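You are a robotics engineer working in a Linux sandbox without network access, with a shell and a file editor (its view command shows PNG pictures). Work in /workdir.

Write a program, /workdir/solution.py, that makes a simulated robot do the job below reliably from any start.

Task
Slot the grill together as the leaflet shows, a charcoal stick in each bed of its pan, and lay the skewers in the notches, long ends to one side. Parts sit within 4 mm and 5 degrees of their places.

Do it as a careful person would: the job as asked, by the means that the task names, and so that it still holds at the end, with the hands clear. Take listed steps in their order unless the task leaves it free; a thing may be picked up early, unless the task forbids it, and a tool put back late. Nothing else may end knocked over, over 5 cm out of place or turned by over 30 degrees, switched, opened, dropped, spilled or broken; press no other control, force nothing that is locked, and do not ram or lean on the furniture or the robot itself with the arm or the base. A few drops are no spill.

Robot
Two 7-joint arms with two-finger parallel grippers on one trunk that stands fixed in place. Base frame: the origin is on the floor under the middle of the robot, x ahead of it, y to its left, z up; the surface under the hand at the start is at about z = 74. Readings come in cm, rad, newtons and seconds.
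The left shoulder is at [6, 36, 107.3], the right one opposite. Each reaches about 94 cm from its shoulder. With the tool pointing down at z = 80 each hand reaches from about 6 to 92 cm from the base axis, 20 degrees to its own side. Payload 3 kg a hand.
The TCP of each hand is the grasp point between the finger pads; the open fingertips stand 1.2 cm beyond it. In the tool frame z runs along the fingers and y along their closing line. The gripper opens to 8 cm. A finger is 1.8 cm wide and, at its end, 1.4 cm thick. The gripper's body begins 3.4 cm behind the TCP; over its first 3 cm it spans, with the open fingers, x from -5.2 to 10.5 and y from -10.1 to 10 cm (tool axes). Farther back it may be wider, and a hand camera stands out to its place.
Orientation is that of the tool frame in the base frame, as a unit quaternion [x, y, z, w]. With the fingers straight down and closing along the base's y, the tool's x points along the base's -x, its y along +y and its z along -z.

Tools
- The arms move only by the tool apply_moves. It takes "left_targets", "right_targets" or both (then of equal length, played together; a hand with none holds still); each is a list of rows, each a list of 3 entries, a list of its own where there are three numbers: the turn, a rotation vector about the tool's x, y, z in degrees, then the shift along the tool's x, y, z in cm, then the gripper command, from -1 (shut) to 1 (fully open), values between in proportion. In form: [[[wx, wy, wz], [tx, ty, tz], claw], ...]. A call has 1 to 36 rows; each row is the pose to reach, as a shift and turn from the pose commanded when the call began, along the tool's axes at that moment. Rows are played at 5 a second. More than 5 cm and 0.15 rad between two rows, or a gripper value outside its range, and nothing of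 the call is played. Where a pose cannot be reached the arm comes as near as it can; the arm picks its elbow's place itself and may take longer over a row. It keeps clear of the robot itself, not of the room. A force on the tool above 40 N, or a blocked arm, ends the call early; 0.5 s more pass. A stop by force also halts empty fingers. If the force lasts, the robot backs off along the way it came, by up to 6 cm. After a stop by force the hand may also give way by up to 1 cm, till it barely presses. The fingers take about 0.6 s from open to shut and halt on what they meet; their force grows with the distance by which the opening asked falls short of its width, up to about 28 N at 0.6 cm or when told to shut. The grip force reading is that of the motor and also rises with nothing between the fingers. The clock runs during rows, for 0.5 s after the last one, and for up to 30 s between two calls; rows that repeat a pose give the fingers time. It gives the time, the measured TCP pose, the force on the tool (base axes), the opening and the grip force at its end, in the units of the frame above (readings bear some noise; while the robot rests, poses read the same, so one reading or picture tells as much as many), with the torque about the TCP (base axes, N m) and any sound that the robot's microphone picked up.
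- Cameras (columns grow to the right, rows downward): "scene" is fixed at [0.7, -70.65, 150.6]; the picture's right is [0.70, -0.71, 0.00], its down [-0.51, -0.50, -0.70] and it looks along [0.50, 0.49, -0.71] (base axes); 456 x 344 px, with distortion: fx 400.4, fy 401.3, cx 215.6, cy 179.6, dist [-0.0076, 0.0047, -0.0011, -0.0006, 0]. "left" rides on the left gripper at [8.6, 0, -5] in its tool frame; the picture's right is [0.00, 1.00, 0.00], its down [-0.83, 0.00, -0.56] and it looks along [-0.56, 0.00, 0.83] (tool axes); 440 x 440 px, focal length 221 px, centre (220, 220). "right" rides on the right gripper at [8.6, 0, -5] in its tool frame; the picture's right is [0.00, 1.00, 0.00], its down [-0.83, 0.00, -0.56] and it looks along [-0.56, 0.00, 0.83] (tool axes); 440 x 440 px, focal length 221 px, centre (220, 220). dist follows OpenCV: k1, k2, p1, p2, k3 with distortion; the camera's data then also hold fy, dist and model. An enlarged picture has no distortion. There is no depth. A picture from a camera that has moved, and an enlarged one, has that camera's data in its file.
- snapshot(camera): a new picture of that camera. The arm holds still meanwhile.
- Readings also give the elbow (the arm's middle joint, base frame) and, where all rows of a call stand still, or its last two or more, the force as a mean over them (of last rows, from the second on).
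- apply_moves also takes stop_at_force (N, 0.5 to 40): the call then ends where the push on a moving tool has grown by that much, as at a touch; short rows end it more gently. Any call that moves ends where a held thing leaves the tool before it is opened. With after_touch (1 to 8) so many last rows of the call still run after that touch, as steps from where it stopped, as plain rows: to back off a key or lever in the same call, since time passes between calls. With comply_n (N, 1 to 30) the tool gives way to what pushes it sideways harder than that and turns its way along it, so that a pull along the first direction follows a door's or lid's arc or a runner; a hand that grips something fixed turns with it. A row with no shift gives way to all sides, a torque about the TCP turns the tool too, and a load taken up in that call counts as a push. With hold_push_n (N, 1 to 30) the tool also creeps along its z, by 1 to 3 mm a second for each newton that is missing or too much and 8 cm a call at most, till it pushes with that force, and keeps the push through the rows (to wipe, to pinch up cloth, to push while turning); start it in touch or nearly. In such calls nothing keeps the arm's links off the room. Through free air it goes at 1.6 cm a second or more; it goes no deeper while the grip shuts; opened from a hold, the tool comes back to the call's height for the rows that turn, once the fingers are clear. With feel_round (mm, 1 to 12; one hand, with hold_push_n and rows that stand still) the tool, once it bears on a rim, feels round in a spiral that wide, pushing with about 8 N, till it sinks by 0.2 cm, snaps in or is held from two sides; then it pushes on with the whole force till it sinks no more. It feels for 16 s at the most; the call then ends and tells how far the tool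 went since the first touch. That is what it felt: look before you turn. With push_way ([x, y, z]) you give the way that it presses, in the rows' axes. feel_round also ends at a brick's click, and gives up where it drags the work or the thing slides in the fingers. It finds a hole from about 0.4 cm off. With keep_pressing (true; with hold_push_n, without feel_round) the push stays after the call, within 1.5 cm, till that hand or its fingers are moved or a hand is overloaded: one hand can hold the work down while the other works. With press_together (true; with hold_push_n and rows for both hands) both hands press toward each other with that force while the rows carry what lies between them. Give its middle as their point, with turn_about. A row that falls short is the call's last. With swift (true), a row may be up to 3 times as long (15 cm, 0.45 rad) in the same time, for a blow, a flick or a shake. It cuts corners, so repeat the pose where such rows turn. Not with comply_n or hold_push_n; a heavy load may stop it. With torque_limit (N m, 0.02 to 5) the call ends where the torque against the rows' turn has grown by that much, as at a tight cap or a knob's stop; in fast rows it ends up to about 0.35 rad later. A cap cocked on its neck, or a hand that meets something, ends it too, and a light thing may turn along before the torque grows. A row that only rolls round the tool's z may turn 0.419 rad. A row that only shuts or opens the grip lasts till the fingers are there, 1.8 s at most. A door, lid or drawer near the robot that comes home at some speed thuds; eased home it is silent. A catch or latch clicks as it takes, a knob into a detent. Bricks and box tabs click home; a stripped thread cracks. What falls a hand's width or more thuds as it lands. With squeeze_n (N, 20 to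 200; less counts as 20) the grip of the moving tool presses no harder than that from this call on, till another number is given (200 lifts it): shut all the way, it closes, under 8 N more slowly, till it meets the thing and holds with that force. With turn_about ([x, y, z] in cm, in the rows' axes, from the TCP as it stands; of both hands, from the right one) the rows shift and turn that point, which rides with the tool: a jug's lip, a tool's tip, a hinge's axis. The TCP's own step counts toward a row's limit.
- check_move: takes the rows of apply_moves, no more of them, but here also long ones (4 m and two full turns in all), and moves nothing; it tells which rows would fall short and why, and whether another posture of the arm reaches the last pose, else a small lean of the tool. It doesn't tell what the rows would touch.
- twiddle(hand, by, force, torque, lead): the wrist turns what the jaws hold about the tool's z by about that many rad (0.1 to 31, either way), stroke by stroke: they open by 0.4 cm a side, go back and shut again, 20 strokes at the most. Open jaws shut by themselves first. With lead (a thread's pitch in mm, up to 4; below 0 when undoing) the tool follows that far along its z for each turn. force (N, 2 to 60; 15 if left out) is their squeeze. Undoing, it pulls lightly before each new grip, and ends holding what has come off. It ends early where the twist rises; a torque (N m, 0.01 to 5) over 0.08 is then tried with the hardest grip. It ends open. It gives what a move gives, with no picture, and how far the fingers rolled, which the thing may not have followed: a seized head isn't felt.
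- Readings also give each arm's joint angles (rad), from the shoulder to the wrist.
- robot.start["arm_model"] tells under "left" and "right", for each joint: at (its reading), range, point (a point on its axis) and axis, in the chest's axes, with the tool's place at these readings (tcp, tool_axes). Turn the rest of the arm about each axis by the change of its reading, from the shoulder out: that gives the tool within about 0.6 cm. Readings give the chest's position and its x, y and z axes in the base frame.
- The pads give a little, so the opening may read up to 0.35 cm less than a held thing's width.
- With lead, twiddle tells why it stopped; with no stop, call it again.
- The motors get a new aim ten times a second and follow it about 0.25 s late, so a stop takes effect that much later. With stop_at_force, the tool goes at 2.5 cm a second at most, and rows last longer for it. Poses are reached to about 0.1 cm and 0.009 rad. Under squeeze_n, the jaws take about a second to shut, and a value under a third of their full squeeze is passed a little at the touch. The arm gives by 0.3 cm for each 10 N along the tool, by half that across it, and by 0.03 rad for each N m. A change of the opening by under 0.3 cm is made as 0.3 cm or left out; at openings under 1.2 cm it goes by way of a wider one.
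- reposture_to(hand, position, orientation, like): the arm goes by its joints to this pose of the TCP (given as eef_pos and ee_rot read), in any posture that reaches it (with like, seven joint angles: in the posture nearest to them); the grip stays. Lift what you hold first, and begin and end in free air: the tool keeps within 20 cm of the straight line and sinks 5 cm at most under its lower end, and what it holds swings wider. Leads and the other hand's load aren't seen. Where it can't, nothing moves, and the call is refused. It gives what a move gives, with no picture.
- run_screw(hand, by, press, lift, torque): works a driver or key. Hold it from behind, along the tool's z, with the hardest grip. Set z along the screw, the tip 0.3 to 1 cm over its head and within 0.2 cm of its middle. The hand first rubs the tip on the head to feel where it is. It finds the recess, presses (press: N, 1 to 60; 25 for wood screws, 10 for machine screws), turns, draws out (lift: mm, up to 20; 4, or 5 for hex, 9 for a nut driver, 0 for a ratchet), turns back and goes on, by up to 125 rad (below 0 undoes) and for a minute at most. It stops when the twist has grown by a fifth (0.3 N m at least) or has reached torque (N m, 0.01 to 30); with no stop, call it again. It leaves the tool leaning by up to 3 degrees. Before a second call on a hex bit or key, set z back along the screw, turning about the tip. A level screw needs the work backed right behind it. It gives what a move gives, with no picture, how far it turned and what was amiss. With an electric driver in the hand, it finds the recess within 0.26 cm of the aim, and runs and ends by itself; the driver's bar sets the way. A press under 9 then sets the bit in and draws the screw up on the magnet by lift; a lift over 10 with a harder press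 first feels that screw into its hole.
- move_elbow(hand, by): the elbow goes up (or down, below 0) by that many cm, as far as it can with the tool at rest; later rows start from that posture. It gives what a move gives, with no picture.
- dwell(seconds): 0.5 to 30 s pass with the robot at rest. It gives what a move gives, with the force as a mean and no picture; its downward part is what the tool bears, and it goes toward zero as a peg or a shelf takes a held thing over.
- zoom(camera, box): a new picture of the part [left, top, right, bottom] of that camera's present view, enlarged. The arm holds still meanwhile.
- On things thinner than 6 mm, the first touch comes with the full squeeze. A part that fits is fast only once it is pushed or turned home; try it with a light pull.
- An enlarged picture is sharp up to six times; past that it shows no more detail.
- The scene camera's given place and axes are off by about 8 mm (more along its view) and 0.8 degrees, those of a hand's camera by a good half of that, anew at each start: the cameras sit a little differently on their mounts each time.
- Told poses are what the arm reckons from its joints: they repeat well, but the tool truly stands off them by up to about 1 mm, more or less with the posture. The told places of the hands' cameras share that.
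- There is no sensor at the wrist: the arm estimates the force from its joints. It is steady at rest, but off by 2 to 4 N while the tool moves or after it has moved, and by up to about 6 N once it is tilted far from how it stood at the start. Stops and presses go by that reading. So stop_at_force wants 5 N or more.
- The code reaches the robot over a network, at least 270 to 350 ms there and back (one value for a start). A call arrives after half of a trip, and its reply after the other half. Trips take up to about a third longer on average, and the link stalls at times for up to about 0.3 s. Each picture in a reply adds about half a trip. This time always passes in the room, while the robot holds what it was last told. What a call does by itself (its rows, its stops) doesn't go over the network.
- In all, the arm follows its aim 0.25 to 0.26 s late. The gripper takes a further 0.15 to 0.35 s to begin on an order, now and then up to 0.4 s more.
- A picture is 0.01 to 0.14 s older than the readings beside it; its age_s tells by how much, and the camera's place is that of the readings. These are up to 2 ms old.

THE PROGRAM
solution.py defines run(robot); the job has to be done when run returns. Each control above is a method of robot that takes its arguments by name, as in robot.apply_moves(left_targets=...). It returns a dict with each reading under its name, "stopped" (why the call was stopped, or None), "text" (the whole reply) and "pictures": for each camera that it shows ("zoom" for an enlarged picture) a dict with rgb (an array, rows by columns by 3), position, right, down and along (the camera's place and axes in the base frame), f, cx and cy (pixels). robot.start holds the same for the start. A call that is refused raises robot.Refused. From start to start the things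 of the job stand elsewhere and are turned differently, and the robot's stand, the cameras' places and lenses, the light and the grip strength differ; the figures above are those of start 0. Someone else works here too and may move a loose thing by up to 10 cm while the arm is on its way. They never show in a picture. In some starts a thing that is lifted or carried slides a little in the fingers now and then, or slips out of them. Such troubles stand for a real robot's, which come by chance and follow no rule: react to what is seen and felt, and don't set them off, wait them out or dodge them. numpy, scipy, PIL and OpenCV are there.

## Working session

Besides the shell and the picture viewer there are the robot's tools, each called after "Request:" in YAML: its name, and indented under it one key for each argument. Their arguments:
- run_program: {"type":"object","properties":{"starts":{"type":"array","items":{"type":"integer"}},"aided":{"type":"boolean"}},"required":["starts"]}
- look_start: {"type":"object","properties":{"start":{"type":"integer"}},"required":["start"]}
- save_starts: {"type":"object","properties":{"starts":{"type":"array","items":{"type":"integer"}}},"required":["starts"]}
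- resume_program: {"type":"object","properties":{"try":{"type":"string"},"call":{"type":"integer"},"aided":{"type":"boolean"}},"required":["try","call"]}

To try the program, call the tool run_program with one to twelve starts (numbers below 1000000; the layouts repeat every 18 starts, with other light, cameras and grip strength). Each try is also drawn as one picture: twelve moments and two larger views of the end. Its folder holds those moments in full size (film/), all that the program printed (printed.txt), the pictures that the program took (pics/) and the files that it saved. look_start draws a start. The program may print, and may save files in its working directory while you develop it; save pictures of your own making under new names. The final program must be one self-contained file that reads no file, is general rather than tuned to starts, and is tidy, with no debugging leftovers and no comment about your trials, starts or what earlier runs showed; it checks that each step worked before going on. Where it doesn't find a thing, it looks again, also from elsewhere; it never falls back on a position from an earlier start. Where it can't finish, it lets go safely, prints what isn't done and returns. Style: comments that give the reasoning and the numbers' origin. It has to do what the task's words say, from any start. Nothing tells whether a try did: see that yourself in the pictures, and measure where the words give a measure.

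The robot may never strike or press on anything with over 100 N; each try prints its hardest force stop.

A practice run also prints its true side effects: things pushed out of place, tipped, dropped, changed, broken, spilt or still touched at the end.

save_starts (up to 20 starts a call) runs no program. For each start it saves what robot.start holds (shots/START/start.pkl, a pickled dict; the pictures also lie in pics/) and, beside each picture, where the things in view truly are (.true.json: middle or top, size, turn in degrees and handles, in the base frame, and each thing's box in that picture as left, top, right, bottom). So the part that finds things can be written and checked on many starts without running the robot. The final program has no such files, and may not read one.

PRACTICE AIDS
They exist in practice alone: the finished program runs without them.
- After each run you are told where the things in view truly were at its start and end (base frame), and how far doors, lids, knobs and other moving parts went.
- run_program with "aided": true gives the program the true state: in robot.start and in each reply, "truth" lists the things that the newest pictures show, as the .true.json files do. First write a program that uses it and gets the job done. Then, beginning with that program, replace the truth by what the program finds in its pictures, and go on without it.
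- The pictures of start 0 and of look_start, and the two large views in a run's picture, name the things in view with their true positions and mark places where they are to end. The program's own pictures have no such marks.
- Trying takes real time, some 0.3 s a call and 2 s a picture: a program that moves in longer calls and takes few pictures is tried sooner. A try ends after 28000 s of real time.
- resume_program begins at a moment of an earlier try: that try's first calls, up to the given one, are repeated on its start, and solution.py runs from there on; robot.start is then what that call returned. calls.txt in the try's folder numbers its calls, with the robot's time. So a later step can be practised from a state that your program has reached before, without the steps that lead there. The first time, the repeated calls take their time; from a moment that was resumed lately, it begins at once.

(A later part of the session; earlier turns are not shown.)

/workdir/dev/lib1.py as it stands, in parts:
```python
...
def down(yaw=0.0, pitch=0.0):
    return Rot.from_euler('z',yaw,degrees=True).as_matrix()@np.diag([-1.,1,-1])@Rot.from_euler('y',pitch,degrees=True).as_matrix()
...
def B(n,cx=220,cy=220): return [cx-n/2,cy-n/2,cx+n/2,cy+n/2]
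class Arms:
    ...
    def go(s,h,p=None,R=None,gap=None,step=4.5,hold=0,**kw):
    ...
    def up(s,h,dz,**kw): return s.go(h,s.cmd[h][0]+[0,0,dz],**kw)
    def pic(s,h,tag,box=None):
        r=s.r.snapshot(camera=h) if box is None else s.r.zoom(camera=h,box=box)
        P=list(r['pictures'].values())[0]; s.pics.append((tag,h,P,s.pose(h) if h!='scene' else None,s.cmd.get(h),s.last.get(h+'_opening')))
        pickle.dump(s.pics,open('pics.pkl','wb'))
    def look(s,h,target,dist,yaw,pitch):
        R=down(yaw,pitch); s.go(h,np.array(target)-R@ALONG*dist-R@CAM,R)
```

```bash
cd /workdir; ls runs/006_start13; sed 's/  */ /g' runs/006_start13/log.txt | sed -n '4,62p' | cut -c1-220
```

```text
calls.txt
film
film.png
log.txt
pics
pics.pkl
printed.txt
solution.py
t14 r [60. 6. 97.] err [-0.01 0.07 -0.05] [-0.11 0. -0.11] F [0.4, -0.4, -0.4] op 1.81 0.1 
t16 r [60. 6. 87.8] err [ 0.02 -0.02 0.04] [0. 0. 0.] F [0.9, -1.0, 0.6] op 1.81 0.1 
t19 r [60. 6. 81.8] err [-0.04 0.04 0.01] [ 0. -0.11 0. ] F [1.3, 0.4, 0.9] op 1.81 0.2 
t21 r [60. 6. 81.8] err [-0.04 0.02 0.03] [ 0. -0.11 0. ] F [1.1, 0.4, 1.9] op 0.28 32.1 
t22 r [60. 6. 84.8] err [ 0.01 -0.08 -0.01] [0. 0. 0.] F [0.2, -0.1, -3.3] op 0.28 32.0 
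t24 r [60. 6. 97.] err [-0.05 -0.01 -0.1 ] [0. 0.11 0. ] F [1.0, 0.3, -3.5] op 0.28 32.3 
t27 r [ 65.5 -27.5 97. ] err [-0.06 0.03 0.05] [ 0.11 -0.11 0. ] F [1.2, 1.4, -1.9] op 0.28 31.8 
t30 r [ 65.5 -27.5 86. ] err [-0.01 0. -0.08] [0. 0. 0.] F [0.0, 0.6, -2.0] op 0.28 32.1 
t33 r [ 65.5 -27.5 83.2] err [0.06 0. 0.01] [ 0. -0.11 0. ] F [1.0, 0.8, -1.6] op 0.28 32.0 
t34 r [ 65.5 -27.5 82.1] err [0.06 0.07 1.04] [ 0. -0.11 0. ] stopped in row 5 (right hand): the force on the tool changed by as much as was asked; the commanded pose now lies on the row's line, as far along as the tool 
t36 r [ 65.56 -27.43 83.14] err [-0.07 -0.13 0.01] [0. 0. 0.] F [1.6, 0.2, 0.7] op 1.78 0.1 
t38 r [ 65.56 -27.43 89.14] err [-0.04 -0.05 -0.01] [0. 0. 0.] F [0.1, -0.2, -0.3] op 1.78 0.2 
t40 r [ 65.5 -27.5 97. ] err [-0.03 -0.05 -0.15] [0. 0.11 0. ] F [0.6, -0.3, -0.3] op 1.78 0.0 
t42 r [60. 10. 97.] err [ 0.03 -0.04 -0.13] [-0.23 0. -0.11] F [0.4, -1.3, -0.5] op 1.78 0.0 
t45 r [60. 10. 87.8] err [ 0.01 -0.07 -0.01] [ 0. 0.11 -0.11] F [1.0, 0.0, 0.1] op 1.78 0.0 
t48 r [60. 10. 81.8] err [-0.1 -0.05 0. ] [0. 0.11 0. ] F [0.6, 0.2, 1.6] op 1.78 0.0 
t50 r [60. 10. 81.8] err [-0.11 -0.03 0.02] [0.11 0.11 0. ] F [0.5, 0.8, 1.7] op 0.28 31.8 
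t52 r [60. 10. 84.8] err [-0.08 -0.09 0.01] [ 0. 0.11 -0.11] F [1.4, -0.1, -2.8] op 0.28 31.7 
t53 r [60. 10. 97.] err [-0.01 -0.14 -0.02] [-0.11 0.23 -0.11] F [1.3, 0.1, -2.4] op 0.28 31.5 
t55 r [65.5 -2.5 97. ] err [-0.04 -0.08 0.01] [0. 0.11 0. ] F [0.0, 1.1, -2.6] op 0.28 31.4 
t57 r [65.5 -2.5 86. ] err [-0.02 -0.14 0.03] [ 0. 0. -0.11] F [-0.4, 0.3, -1.6] op 0.28 31.8 
t60 r [65.5 -2.5 83.2] err [-0.04 -0.06 0. ] [0. 0.11 0. ] F [1.0, -0.2, -1.6] op 0.28 31.8 
t63 r [65.5 -2.5 82.1] err [-0.04 -0.04 0.5 ] [-0.11 0.11 0. ] stopped in row 9 (right hand): the force on the tool changed by as much as was asked; the commanded pose now lies on the row's line, as far along as the tool
t65 r [65.46 -2.54 82.6 ] err [-0.04 -0.05 0. ] [ 0.11 -0. -0. ] F [0.8, 0.8, -0.1] op 1.78 0.1 
t67 r [65.46 -2.54 88.6 ] err [-0.03 -0.1 -0.07] [0. 0. 0.] F [0.3, 0.5, -0.1] op 1.78 0.0 
t68 r [65.5 -2.5 97. ] err [-0.01 -0.08 -0.04] [ 0.11 -0. -0.11] F [1.0, 0.5, 0.2] op 1.78 0.0 
t72 r [ 45.05 -15. 97. ] err [-0.05 -0.15 -0.01] [ 0.24 -0.08 -0.32] F [1.0, 0.6, 0.1] op 2.09 0.1 
t73 r [ 45.05 -15. 82.25] err [-0.04 -0.08 -0.04] [ 0.08 0.08 -0. ] F [0.6, -0.4, 0.2] op 2.09 0.1 
t77 r [ 45.05 -15. 76.25] err [-0.03 -0.04 0.13] [ 0. 0. -0.] F [-0.6, 0.2, 4.3] op 2.06 0.0 
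t79 r [ 45.05 -15. 76.25] err [ 0.03 -0.03 0.11] [ 0.08 -0.08 -0.16] F [1.5, 0.2, 3.9] op 0.29 32.2 
t80 r [ 45.05 -15. 79.25] err [-0.03 -0.07 -0.04] [ 0.16 0. -0. ] stopped in row 3 (right hand): the held thing left the tool; the commanded pose is now the measured one F [0.9, 0.3, -1.2] op 0.0 25.0 ['stopped in row 3 
t82 r [ 45.05 -15. 97. ] err [-0.08 0.04 -0.03] [-0.08 -0.08 -0.16] F [0.4, 0.7, -0.4] op 0.0 24.6 
t84 r [ 61.55 -15. 97. ] err [-0.01 0.05 -0.06] [ 0. 0. -0.] F [-0.8, -0.5, 0.4] op 0.0 25.1 
t86 r [ 61.55 -15. 89.15] err [-0.04 0.02 -0.06] [ 0. 0. -0.] F [0.4, -0.4, 0.1] op 0.0 25.0 
t91 r [ 61.55 -15. 83.25] err [0.04 0.04 0.04] [ 0.08 -0.08 -0. ] F [-0.2, 0.8, 0.9] op 0.0 24.4 
t94 r [ 61.55 -15. 82.15] err [-0.02 -0.03 0.02] [ 0. -0.16 -0. ] F [-0.6, 1.4, -0.7] op 0.0 24.9 
t96 r [ 61.55 -15. 82.15] err [-0.01 -0.02 0.03] [ 0. -0.16 -0. ] F [-0.7, 1.4, -0.6] op 1.2 0.1 
t98 r [ 61.55 -15. 88.15] err [-0.04 -0.01 0. ] [ 0. 0. -0.] F [-0.3, 0.1, 0.0] op 1.2 0.0 
t99 r [ 61.55 -15. 97. ] err [-0.02 0.02 -0.04] [ 0.08 -0.08 -0. ] F [0.8, 0.3, -1.3] op 1.2 0.1 
t101 r [71.2 5.2 97. ] err [-0.06 0.04 0.03] [-0.02 0.16 0.02] F [0.5, -0.6, 0.6] op 5.19 0.1 
t103 r [71.2 5.2 81.9] err [-0.05 0. 0. ] [0.16 0.02 0.02] F [0.8, 1.6, 0.0] op 5.19 0.0 
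t107 r [71.2 5.2 75.9] err [0.06 0.14 1.01] [0.79 0.25 0.09] stopped in row 6 (right hand): the force on the tool changed by as much as was asked; the commanded pose now lies on the row's line, as far along as the tool g
t109 r [71.26 5.34 76.91] err [ 0.1 -0.03 1.04] [-0.83 -0.66 -0.33] F [-1.6, 0.3, 16.7] op 1.95 30.9 
t111 r [71.2 5.2 78.9] err [-0.08 -0.1 -0.64] [0.13 0.34 0. ] stopped in row 1 (right hand): the held thing left the tool; the commanded pose is now the measured one F [-1.2, -1.3, 2.8] op 0.0 24.7 ['stopped in row 1 (ri
t112 r [71.2 5.2 97. ] err [ 0.01 0.08 -0.03] [0. 0. 0.] F [0.8, -0.1, 0.0] op 0.0 25.6 
t116 r [ 65.5 -23.5 97. ] err [-0.06 0.05 0.01] [ 0.23 -0.23 0.23] F [1.3, -0.4, -0.4] op 0.0 24.8 
t118 r [ 65.5 -23.5 86.45] err [ 0.02 0.06 -0.03] [ 0.23 -0.11 0.11] F [1.1, 0.2, 0.8] op 0.0 24.9 
t122 r [ 65.5 -23.5 83.05] err [ 0.05 0.05 -0.06] [ 0.23 -0.11 0.11] F [0.4, 0.3, 1.6] op 0.0 24.2 
t124 r [ 65.5 -23.5 82.25] err [0.09 0.08 0.01] [ 0.23 -0.23 0.11] F [-0.1, -0.9, 1.4] op 0.0 24.3 
t126 r [ 65.5 -23.5 82.25] err [0.08 0.08 0.02] [ 0.23 -0.23 0.11] F [0.0, -0.8, 1.4] op 4.0 0.1 
t127 r [ 65.5 -23.5 88.25] err [-0.02 0.03 -0.04] [ 0.23 -0.23 0.11] F [-0.2, -0.2, -0.8] op 4.0 0.0 
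t129 r [ 65.5 -23.5 97. ] err [-0.01 0.08 -0.05] [ 0.23 -0.23 0.11] F [0.8, 0.5, -1.0] op 4.0 0.0 
t131 r [ 45. -40. 100.] err [ 0.09 0.07 -0.07] [ 0.34 -0.34 0.11] F [1.6, 0.9, 0.0] op 4.0 0.1 
t133 l [60.3 32.9 97. ] err [-0.06 -0.11 0.05] [0.15 0.33 0.14] F [0.5, 0.8, 0.6] op 5.24 0.1 
t134 l [60.3 32.9 81.9] err [-0.02 -0.01 0.03] [0.14 0.21 0.26] F [1.4, -0.3, -0.3] op 5.24 0.1 
t138 l [60.3 32.9 75.9] err [-0.04 -0.01 -0.03] [0.14 0.21 0.26] F [0.4, -0.7, -0.4] op 5.24 0.0 
t140 l [60.3 32.9 75.9] err [-0.04 0. -0.03] [0.14 0.21 0.26] F [0.5, -0.5, -0.4] op 3.32 32.0 
t141 l [60.3 32.9 78.9] err [ 0.01 -0.05 -0.04] [0.14 0.21 0.26] F [0.6, -0.1, -0.2] op 3.32 32.2 
t143 l [60.3 32.9 97. ] err [-0.07 -0.03 -0.03] [0.14 0.21 0.26] F [1.3, -0.5, -0.4] op 3.32 32.6 
```

```bash
cd /workdir; cat > dev/show.py <<'E'
import sys,pickle,numpy as np,cv2
from PIL import Image
run,out,cols=sys.argv[1:4]; cols=int(cols); tags=sys.argv[4:]
L=pickle.load(open(run+'/pics.pkl','rb')); ims=[]
for t in tags:
    for e in L:
        if e[0]==t:
            im=(255*(e[2]['rgb']/255.)**.75).astype(np.uint8); cv2.putText(im,t,(5,15),0,.5,(255,0,255),1); ims.append(Image.fromarray(im))
W=Image.new('RGB',(440*cols,440*((len(ims)+cols-1)//cols)))
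for k,i in enumerate(ims): W.paste(i,(440*(k%cols),440*(k//cols)))
W.save(out)
E
python3 dev/show.py runs/006_start13 pics/a.png 3 e1_pre e1_held e1_over pan_pre pan_held c1_pre c2_held s1_held s1_over
```

```text
(no output)
```

View /workdir/pics/a.png

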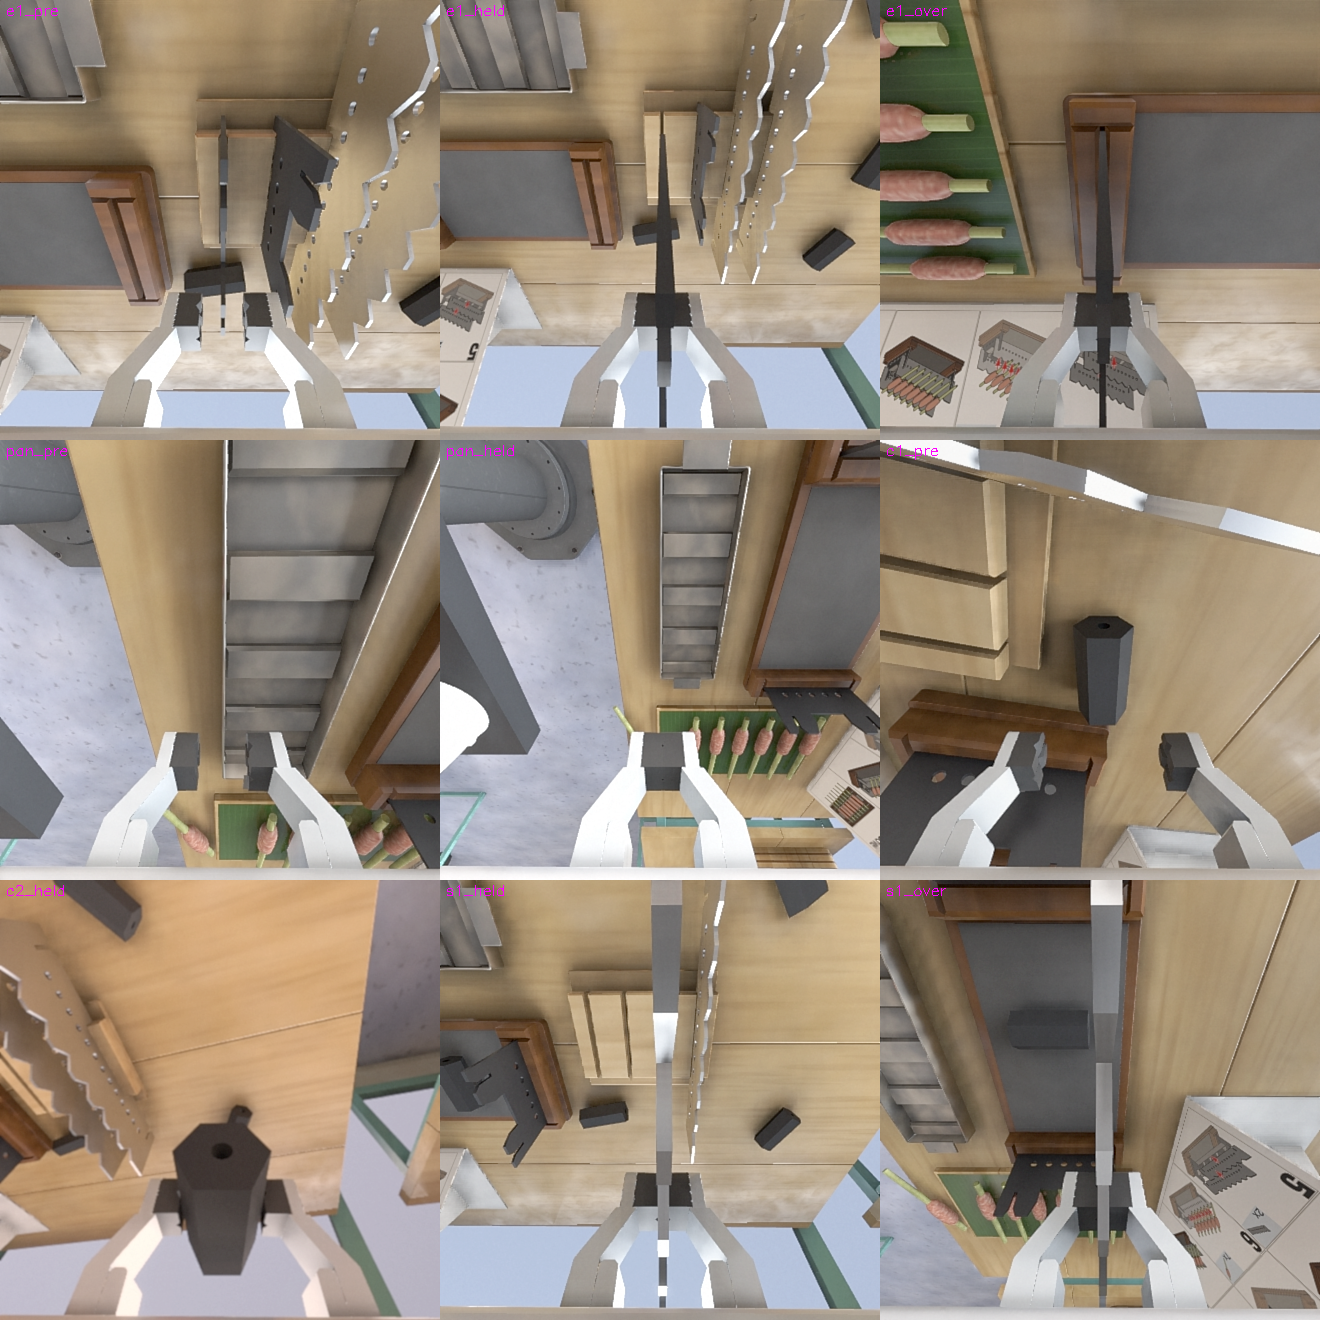

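```bash
cd /workdir; sed 's/  */ /g; s/(right hand): the force on the tool changed by as much as was asked; the commanded pose now lies on the row.s line, as far along as the tool got//g; s/\[.stopped in.*//' runs/006_start13/log.txt | sed -n '63,130p' | cut -c1-150 | grep -v " 97\. *\] err"; python3 dev/show.py runs/006_start13 pics/a.png 3 k1_pre k1_held k2_pre k2_held k2_over k2_done top side leaf
```

```text
t149 l [ 65.5 -12.1 86.45] err [-0.01 -0.05 0.03] [ 0.11 -0.23 0.11] F [1.3, 0.0, 0.6] op 3.32 32.1 
t153 l [ 65.5 -12.1 83.05] err [-0.08 -0.02 -0.01] [ 0.11 -0.11 0.11] F [1.0, -0.8, 0.1] op 3.32 32.0 
t155 l [ 65.5 -12.1 82.25] err [-0.01 -0.05 0. ] [ 0.11 -0.11 0.11] F [1.5, -1.3, -0.4] op 3.32 32.1 
t157 l [ 65.5 -12.1 82.25] err [-0.01 -0.05 0.02] [ 0.11 -0.11 0.11] F [1.5, -1.4, 0.2] op 4.02 0.0 
t158 l [ 65.5 -12.1 88.25] err [-0.02 -0.05 -0.04] [ 0.11 -0.11 0.11] F [0.7, -1.1, -0.5] op 4.02 0.0 
t165 l [ 45. 45. 105.] err [ 0.06 -0.08 -0.02] [0. 0.11 0. ] F [0.7, -0.3, 0.1] op 4.02 0.1 
t170 r [60. 14. 86.2] err [0.02 0.07 0.01] [ 0. -0.11 -0.11] F [1.0, 0.8, -0.5] op 1.81 0.1 
t173 r [60. 14. 80.2] err [ 0.01 0.09 -0.03] [ 0. -0.11 -0.11] F [-0.2, -1.4, 1.2] op 1.81 0.1 
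t175 r [60. 14. 80.2] err [ 0.01 0.04 -0.02] [-0.11 -0.11 -0.11] F [0.1, -1.9, 2.6] op 0.29 32.0 
t176 r [60. 14. 83.2] err [ 0.03 0.03 -0.09] [ 0. 0. -0.11] F [0.9, 0.0, -5.7] op 0.29 31.8 
t183 r [ 70. -15. 92.] err [ 0.1 0.1 -0.01] [ 0. -0.16 0.32] F [-0.2, -0.1, -4.0] op 0.29 32.5 
t188 r [ 70. -15. 86.6] err [ 0.04 0.07 -0.01] [0. 0. 0.16] F [0.3, 0.7, -3.6] op 0.29 31.9 
t191 r [ 70. -15. 85.5] err [0.07 0.07 0.5 ] [0. 0. 0.16] stopped in row 10  F [0.7, 0.0, -2.4] op 0.29 32.3 
t193 r [ 70.07 -14.93 86. ] err [0. 0. 0.] [0. 0. 0.] F [0.3, -0.1, 0.2] op 1.81 0.0 
t194 r [ 70.07 -14.93 92. ] err [-0.04 0.05 -0.04] [0. 0. 0.] F [0.2, -0.2, -0.4] op 1.81 0.0 
t201 r [60. 18. 86.2] err [0.02 0.06 0. ] [-0.11 0. -0.34] F [0.9, 0.8, 0.5] op 1.81 0.2 
t204 r [60. 18. 80.2] err [ 0.1 0.01 -0.06] [-0.23 0. -0.34] F [0.1, 0.4, 1.5] op 1.81 0.2 
t206 r [60. 18. 80.2] err [ 0.11 0.02 -0.02] [-0.11 0. -0.34] F [0.3, 0.9, 1.7] op 0.29 32.3 
t208 r [60. 18. 83.2] err [ 0.04 -0.02 -0.11] [-0.23 0.11 -0.34] F [0.2, 0.2, -4.9] op 0.29 32.1 
t214 r [ 61. -15. 92.] err [-0.06 0.01 -0.02] [ 0. 0. -0.32] F [-0.3, 0.0, -3.9] op 0.29 32.1 
t220 r [ 61. -15. 86.6] err [ 0.01 -0.01 -0.05] [-0.16 -0. -0.16] F [0.2, -0.4, -3.7] op 0.29 31.8 
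t222 r [ 61. -15. 85.5] err [0.02 0.03 0.47] [-0. 0.16 -0.16] stopped in row 10  F [1.2, -0.2, -2.4] op 0.29 32.3 
t224 r [ 61.02 -14.97 85.97] err [0. 0. 0.] [0. 0. 0.] F [0.8, -0.7, 0.9] op 1.81 0.0 
t226 r [ 61.02 -14.97 91.97] err [-0.06 0. 0. ] [0. 0. 0.] F [1.1, 0.4, 0.2] op 1.81 0.1 
t231 r [ 50.9 -48.3 82.4] err [-0.03 -0.01 0. ] [ 0.08 0.08 -0.16] F [0.7, 0.2, -0.3] op 2.6 0.1 
t235 r [ 50.9 -48.3 76.4] err [-0.02 -0.04 0. ] [ 0. 0. -0.16] F [1.8, -0.5, 0.2] op 2.6 0.1 
t237 r [ 50.9 -48.3 76.4] err [-0.03 -0.04 -0.04] [ 0. 0. -0.16] F [0.7, -0.2, 0.4] op 0.67 32.2 
t239 r [ 50.9 -48.3 79.4] err [-0.04 0.01 -0.04] [ 0.08 0.08 -0.16] F [0.8, 0.6, -0.8] op 0.67 32.0 
t247 r [ 59.2 -15. 90.95] err [-2.41 -9.19 5.82] [-0.11 -0.03 0.47] F [0.7, -0.6, 0.9] op 0.67 32.3 ['right hand out of reach, approached as far as th
t249 r [ 59.2 -15. 88.55] err [-2.29 -8.81 7.8 ] [-0. -0. 0.47] F [1.3, -0.7, 0.8] op 0.67 31.7 ['right hand out of reach, approached as far as the ar
t251 r [ 59.2 -15. 87.75] err [-2.17 -8.32 7.86] [0.11 0.03 0.45] F [0.3, 0.0, 1.7] op 0.67 32.5 ['right hand out of reach, approached as far as the a
t253 r [ 57.03 -23.32 95.61] err [0. 0. 0.01] [0. 0. 0.] F [0.3, -0.2, 2.1] op 1.67 0.1 
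t254 r [ 57.03 -23.32 101.61] err [-0.02 -0.03 0.07] [0. 0. 0.] F [1.0, 0.7, 0.1] op 1.67 0.0 
t260 r [ 55.2 -48.3 82.4] err [-0.21 0.01 -0.14] [ 0.08 0.14 -0.11] F [-0.7, -0.2, 0.8] op 2.58 0.0 
t263 r [ 55.2 -48.3 76.4] err [-0.15 0.04 1.14] [ 0.22 0.06 -0.45] stopped in row 7  F [-0.5, -0.7, 1.9] op 2.58 0.2 
t265 r [ 55.05 -48.26 77.54] err [0. 0. 0.01] [0. 0. 0.] F [0.0, -0.4, 1.0] op 0.0 25.3 
t266 r [ 55.2 -48.3 79.4] err [-0.01 0.11 -0.04] [0. 0. 0.] F [0.1, 1.3, -0.5] op 0.0 25.3 
t275 r [ 59.2 -18.4 90.95] err [-0.12 0.04 -0.06] [-0.23 0.11 0.23] F [-0.1, 0.0, 1.0] op 0.0 25.1 
t278 r [ 59.2 -18.4 88.55] err [-0.12 0.11 -0.08] [-0.23 0. 0.23] F [0.3, 0.6, 1.8] op 0.0 25.1 
t280 r [ 59.2 -18.4 87.75] err [-0.09 0.06 -0.04] [-0.23 0.11 0.23] F [0.9, 0.5, 0.6] op 0.0 25.2 
t282 r [ 59.2 -18.4 87.75] err [-0.1 0.06 -0.04] [-0.23 0.11 0.23] F [1.2, 0.5, 0.4] op 1.69 0.0 
t284 r [ 59.2 -18.4 93.75] err [-0.11 0.07 -0.09] [-0.23 0. 0.34] F [0.3, 1.1, 0.1] op 1.69 0.0 
t289 r [ 68.62 -15. 101.3 ] err [-0.17 0.2 -0.12] [-0.05 -0.09 0.25] F [1.3, 0.9, -3.1] op 7.98 0.0 
t292 r [ 52.39 -15. 99. ] err [-0.14 0.13 -0.1 ] [ 0.23 -0.51 0.03] F [2.1, 0.3, 0.8] op 7.98 0.1 
t295 r [ 74.14 -32. 102.46] err [-0.11 0.21 -0.07] [-0.21 0.18 0.42] F [-0.2, 0.5, 2.2] op 7.98 0.1 
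```

View /workdir/pics/a.png

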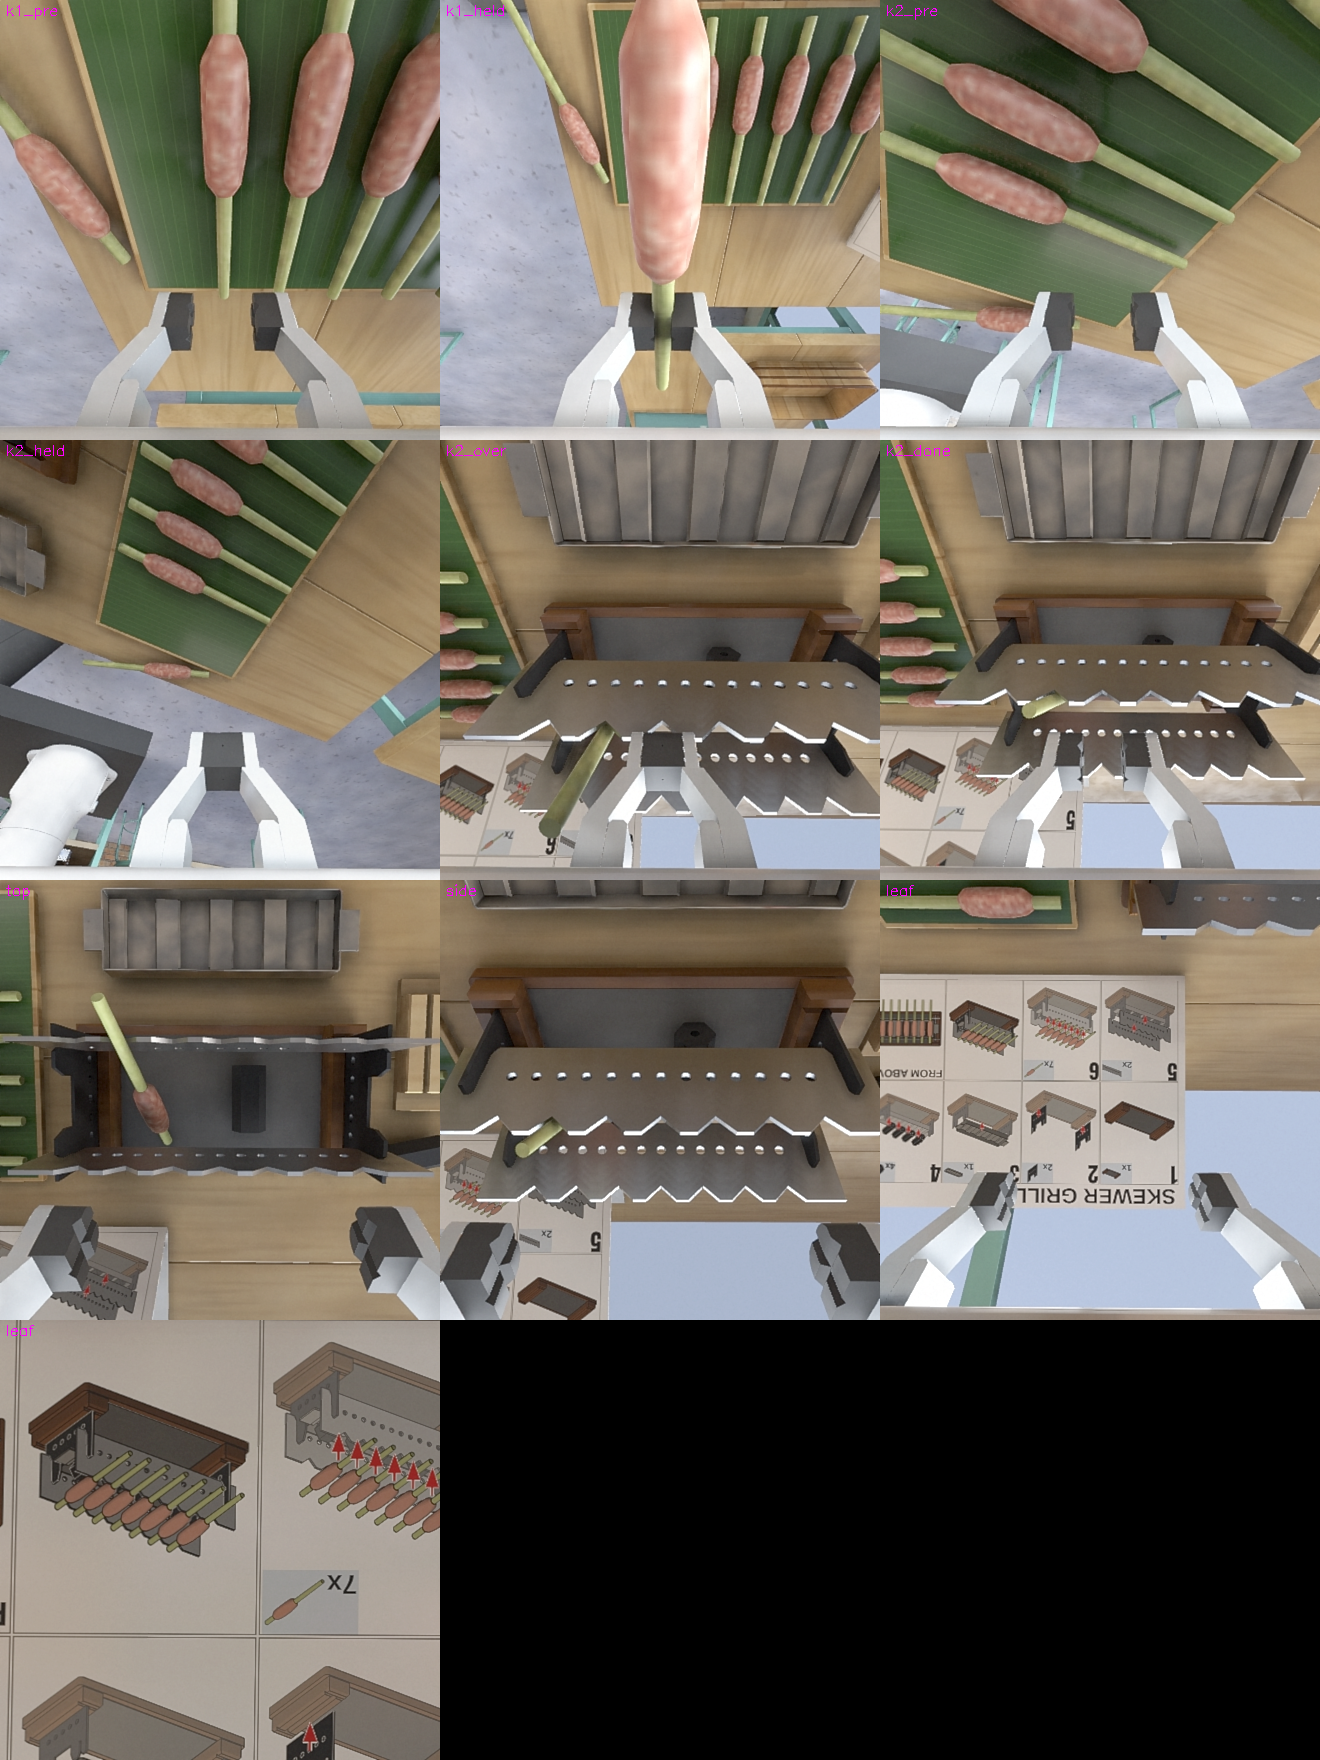

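```bash
cd /workdir; cat dev/lib1.py > solution.py; cat >> solution.py <<'E'
def trial(A,h,p,yaw,gap,tag):
    p=np.array(p,float)
    A.go(h,[p[0],p[1],84],down(yaw),gap=gap)
    A.go(h,p+[0,0,1],stop_at_force=8,step=1)
    A.go(h,p-[0,0,.4],stop_at_force=5,step=.1)
    A.up(h,.12)
    A.go(h,gap=0,hold=3)
    q=A.cmd[h][0].copy()
    A.up(h,1.5,step=.3,hold=3); A.pic('left',tag,B(160))
    A.up(h,5,step=1,hold=4); A.pic('left',tag,B(160)); A.pic(h,tag)
    if A.last[h+'_opening']>.05:
        A.go(h,A.cmd[h][0]+[-8,0,0]); A.go(h,A.cmd[h][0]+[8,0,0],hold=5); A.pic('left',tag,B(160))
    A.go(h,q,stop_at_force=8,step=.5)
    A.go(h,gap=gap,hold=2); A.up(h,6,step=2)
def run(robot):
    A=Arms(robot)
    A.go('left',[45,25,100],down(-90))
    A.look('left',[48,-15,79],40,-90,-35)
    h='right'
    trial(A,h,[48.7+.3,-15,75.6],0,3.6,'ridge')
    trial(A,h,[45.05,-12.1,75.6],-90,2,'bed')
    trial(A,h,[45.05,-15,76.3],-90,2,'mid')
    A.go('left',[45,45,105],down(0))
    # slide the base
    A.go(h,[65.5,-27.5,86],down(0),gap=5); A.go(h,[65.5,-27.5,77.1],stop_at_force=8,step=1); A.go(h,gap=0,hold=3)
    A.go(h,[69.5,-27.5,77.1],step=.5,hold=3)
    A.go(h,[69.5,-30,77.1],step=.5,hold=3)
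    A.up(h,2,step=.3,hold=3); A.pic('scene','base')
    A.go(h,[75,-27,79.1],down(35),step=.5,hold=3);  A.pic('scene','base')
    A.up(h,-2,step=.3,stop_at_force=8)
    A.go(h,gap=5,hold=3); A.up(h,10)
    A.look(h,[62,-15,75],35,0,20); A.pic(h,'base')
E
```

```text
(no output)
```

Request:
run_program:
  starts: [13]

```text
start 13: the program ran to its end; ended at 130 s after 65 calls; force stops 0; side effects: none; picture: runs/007_start13/film.png
truly, at the start (base frame, cm): grill base middle [65.5, -15.0, 76.0], turned -90.0 degrees; grill end plate middle [60.0, 10.0, 79.8], turned -90.0 degrees; notched side plate middle [60.0, 18.0, 78.6], turned 0.0 degrees; grill end plate middle [60.0, 6.0, 79.8], turned -90.0 degrees; notched side plate middle [60.0, 14.0, 78.6], turned 0.0 degrees; charcoal pan middle [49.0, -15.0, 75.2], turned -90.0 degrees; charcoal stick middle [71.2, 5.2, 75.5], turned 12.0 degrees; charcoal stick middle [74.7, 32.0, 75.5], turned -116.0 degrees; charcoal stick middle [45.2, 25.1, 75.5], turned -51.0 degrees; charcoal stick middle [60.3, 32.9, 75.5], turned 77.0 degrees; pork skewer middle [40.1, -42.9, 75.1], turned 20.0 degrees; pork skewer middle [50.9, -45.2, 76.1], turned 0.0 degrees; pork skewer middle [55.2, -45.2, 76.1], turned 0.0 degrees; pork skewer middle [59.5, -45.2, 76.1], turned 0.0 degrees; pork skewer middle [63.8, -45.2, 76.1], turned 0.0 degrees; pork skewer middle [68.1, -45.2, 76.1], turned 0.0 degrees
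truly, at the end (base frame, cm): grill base middle [67.8, -16.7, 76.0], turned -55.0 degrees; grill end plate middle [60.0, 10.0, 79.8], turned -90.0 degrees; notched side plate middle [60.0, 18.0, 78.6], turned 0.0 degrees; grill end plate middle [60.0, 6.0, 79.8], turned -90.0 degrees; notched side plate middle [60.0, 14.0, 78.6], turned 0.0 degrees; charcoal pan middle [48.9, -15.0, 75.2], turned -90.0 degrees; charcoal stick middle [71.2, 5.2, 75.5], turned 12.0 degrees; charcoal stick middle [74.7, 32.0, 75.5], turned -116.0 degrees; charcoal stick middle [45.2, 25.1, 75.5], turned -51.0 degrees; charcoal stick middle [60.3, 32.9, 75.5], turned 77.0 degrees; pork skewer middle [40.1, -42.9, 75.1], turned 20.0 degrees; pork skewer middle [50.9, -45.2, 76.1], turned 0.0 degrees; pork skewer middle [55.2, -45.2, 76.1], turned 0.0 degrees; pork skewer middle [59.5, -45.2, 76.1], turned 0.0 degrees; pork skewer middle [63.8, -45.2, 76.1], turned 0.0 degrees; pork skewer middle [68.1, -45.2, 76.1], turned 0.0 degrees
```

```bash
cd /workdir; cat > dev/lg.sh <<'E'
sed 's/  */ /g; s/([a-z]* hand): the force on the tool changed by as much as was asked; the commanded pose now lies on the row.s line, as far along as the tool got//g; s/\[.stopped in.*//; s/; the commanded pose is now the measured one//' $1 | cut -c1-${2:-170}
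E
sh dev/lg.sh runs/007_start13/log.txt | tail -n +3; python3 dev/show.py runs/007_start13 pics/a.png 4 ridge bed mid
```

```text
t7 r [ 49. -15. 84.] err [-0.04 -0.01 -0.03] [0. 0.11 0.11] F [1.0, -0.3, 0.1] op 3.56 0.0 
t11 r [ 49. -15. 76.6] err [ 0.02 -0.01 0.01] [0.11 0.11 0.11] F [1.2, 1.4, 0.3] op 3.56 0.1 
t14 r [ 49. -15. 75.2] err [-0.04 0.04 0.45] [0.11 0.11 0.11] stopped in row 14  F [1.9, 0.5, 0.6] op 3.56 0.1 
t15 r [ 48.96 -14.96 75.77] err [ 0.01 -0.03 -0.03] [0. 0. 0.] F [1.1, -0.2, -0.2] op 3.56 0.0 
t17 r [ 48.96 -14.96 75.77] err [-0.01 -0.03 -0.03] [0. 0. 0.] F [0.5, -0.5, -0.3] op 2.56 31.9 
t20 r [ 48.96 -14.96 77.27] err [ 0.01 -0.01 -0.06] [0. 0. 0.] F [0.8, 0.2, -3.0] op 2.56 32.0 
t23 r [ 48.96 -14.96 82.27] err [-0.01 -0.06 0.02] [0. 0. 0.] F [0.4, -0.2, -3.5] op 2.56 31.5 
t25 r [ 40.96 -14.96 82.27] err [ 0.04 0. -0.04] [0. 0. 0.] F [1.5, 0.5, -3.3] op 2.56 31.9 
t28 r [ 48.96 -14.96 82.27] err [ 0.02 -0.03 0.01] [0. 0. 0.] F [1.2, -0.8, -2.8] op 2.56 31.4 
t32 r [ 48.96 -14.96 75.77] err [ 0.08 -0.01 0.02] [ 0.11 0. -0. ] F [0.5, 0.1, -2.0] op 2.56 32.2 
t33 r [ 48.96 -14.96 75.77] err [ 0.08 -0.02 0.01] [0. 0. 0.] F [0.7, 0.4, 1.0] op 3.56 0.0 
t35 r [ 48.96 -14.96 81.77] err [-0.03 -0.04 -0.04] [ 0.11 0. -0. ] F [0.8, 0.2, -1.3] op 3.56 0.1 
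t38 r [ 45.05 -12.1 84. ] err [ 0.02 -0.06 0.01] [-0.08 -0.24 -0.32] F [0.7, 1.0, -0.1] op 1.96 0.1 
t42 r [ 45.05 -12.1 76.6 ] err [ 0.06 -0.03 -0.04] [-0.16 -0.16 -0. ] F [0.6, -0.1, 0.3] op 1.96 0.1 
t46 r [ 45.05 -12.1 75.2 ] err [ 0.01 -0.02 0.47] [-0.16 -0.16 -0. ] stopped in row 14  F [1.1, 0.0, 0.5] op 1.96 0.1 
t46 r [ 45.06 -12.12 75.79] err [0.01 0.02 0. ] [0. 0. 0.] F [1.1, 0.3, 0.2] op 1.96 0.0 
t48 r [ 45.06 -12.12 75.79] err [-0.01 0.02 -0.01] [0.08 0.08 0. ] F [0.5, 0.7, 0.2] op 0.29 32.0 
t51 r [ 45.06 -12.12 77.29] err [ 0.02 -0.04 -0.02] [0.16 0.16 0. ] F [0.3, -1.0, -2.9] op 0.29 31.6 
t54 r [ 45.06 -12.12 82.29] err [-0.02 0. -0.02] [0.16 0.16 0. ] F [1.1, 0.3, -3.8] op 0.29 31.8 
t57 r [ 37.06 -12.12 82.29] err [0.03 0.04 0. ] [ 0.32 0.16 -0.08] F [0.4, 0.1, -3.2] op 0.29 32.0 
t59 r [ 45.06 -12.12 82.29] err [ 0.01 -0.01 -0.01] [0.16 0.16 0. ] F [-0.1, 0.3, -2.8] op 0.29 32.4 
t63 r [ 45.06 -12.12 75.79] err [-0.01 0.02 -0.02] [ 0.08 0.08 -0.08] F [1.0, 1.0, -2.2] op 0.29 32.1 
t65 r [ 45.06 -12.12 75.79] err [ 0.02 0. -0.01] [ 0. 0.16 -0.08] F [0.3, 0.1, 0.9] op 1.99 0.1 
t66 r [ 45.06 -12.12 81.79] err [ 0.02 0. -0.01] [ 0.16 -0. -0.08] F [1.5, 0.2, -0.6] op 1.99 0.1 
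t67 r [ 45.05 -15. 84. ] err [-0.05 -0.03 -0.05] [ 0. -0.16 -0. ] F [1.4, 0.6, -0.4] op 1.99 0.0 
t71 r [ 45.05 -15. 77.3 ] err [-0.01 -0.03 -0.11] [-0.16 -0. -0.08] F [0.8, 0.7, 1.3] op 1.99 0.1 
t74 r [ 45.05 -15. 75.9 ] err [ 0.05 -0.02 0.45] [-0.08 -0.08 -0.08] stopped in row 12  F [0.5, 0.4, 2.4] op 1.99 0.1 
t75 r [ 45.1 -15.02 76.47] err [-0.02 0.04 0. ] [-0.08 0.08 -0. ] F [-0.2, -0.3, 0.7] op 1.99 0.1 
t77 r [ 45.1 -15.02 76.47] err [-0.04 0.04 -0.01] [ 0.08 -0.08 0.08] F [-0.3, 0.7, 0.9] op 0.28 31.7 
t80 r [ 45.1 -15.02 77.97] err [-0.03 -0.05 0.02] [ 0. 0.32 -0. ] F [-0.4, -0.5, -3.3] op 0.28 31.7 
t83 r [ 45.1 -15.02 82.97] err [ 0. -0.01 0. ] [ 0. 0.32 -0. ] F [0.6, 0.9, -3.1] op 0.28 32.1 
t85 r [ 37.1 -15.02 82.97] err [-0.12 -0.05 0.06] [ 0.08 0.24 -0. ] F [1.4, 0.2, -2.3] op 0.28 31.7 
t87 r [ 45.1 -15.02 82.97] err [-0.02 0. -0.01] [0. 0.32 0.08] F [-0.1, 0.2, -3.1] op 0.28 32.1 
t91 r [ 45.1 -15.02 76.47] err [-0.03 0.02 0.08] [ 0.08 0.08 -0.08] F [-0.9, -0.1, 0.2] op 0.28 32.1 
t93 r [ 45.1 -15.02 76.47] err [-0.04 0.02 0.05] [ 0.08 0.08 -0.08] F [-0.2, 0.3, 0.8] op 1.97 0.0 
t95 r [ 45.1 -15.02 82.47] err [-0.08 -0.01 0.01] [ 0.08 0.08 -0.08] F [0.5, 0.2, -0.8] op 1.97 0.0 
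t99 l [ 45. 45. 105.] err [ 0.08 -0.14 0.05] [0.11 0. 0.23] F [1.2, 0.1, 0.3] op 7.99 0.0 
t102 r [ 65.5 -27.5 86. ] err [-0.06 -0.1 -0.12] [0.34 0.46 0.34] F [0.1, 0.9, 0.6] op 4.98 0.2 
t106 r [ 65.5 -27.5 77.1] err [-0.06 -0.03 -0.09] [0.34 0.34 0. ] F [1.0, 0.8, 0.1] op 4.98 0.1 
t108 r [ 65.5 -27.5 77.1] err [-0.06 -0.02 -0.11] [0.11 0.34 0. ] F [1.0, 1.2, -0.1] op 3.6 32.3 
t111 r [ 69.5 -27.5 77.1] err [-0.15 0.02 -0.14] [0.11 0.34 1.03] F [-6.2, -0.9, 1.9] op 3.63 31.9 
t114 r [ 69.5 -30. 77.1] err [ 0.01 0.15 -0.12] [0.11 0.34 0.23] F [0.0, 4.4, 0.5] op 3.6 32.1 
t117 r [ 69.5 -30. 79.1] err [-0.02 -0.1 -0.14] [-0.11 0.34 0. ] F [1.0, 0.2, -8.1] op 3.63 32.3 
t121 r [ 75. -27. 79.1] err [ 0.02 0. -0.17] [ 0.26 0.32 -0.2 ] F [-0.1, -0.3, -9.3] op 3.63 31.9 
t124 r [ 75. -27. 77.1] err [ 0.01 -0.06 0.03] [ 1.07 1.18 -0.31] F [-0.2, -0.1, -5.2] op 3.63 32.4 
t126 r [ 75. -27. 77.1] err [-0.05 -0.03 -0.11] [0.11 0.03 0.17] F [0.8, 0.0, 0.4] op 5.03 0.0 
t127 r [ 75. -27. 87.1] err [-0.07 -0.06 -0.18] [0.11 0.03 0.17] F [1.3, 0.3, -0.1] op 5.03 0.1 
t129 r [ 59.79 -15. 101.29] err [-0.02 -0.05 -0.11] [0.15 0.28 0.21] F [0.2, 0.2, -0.9] op 5.03 0.0 
```

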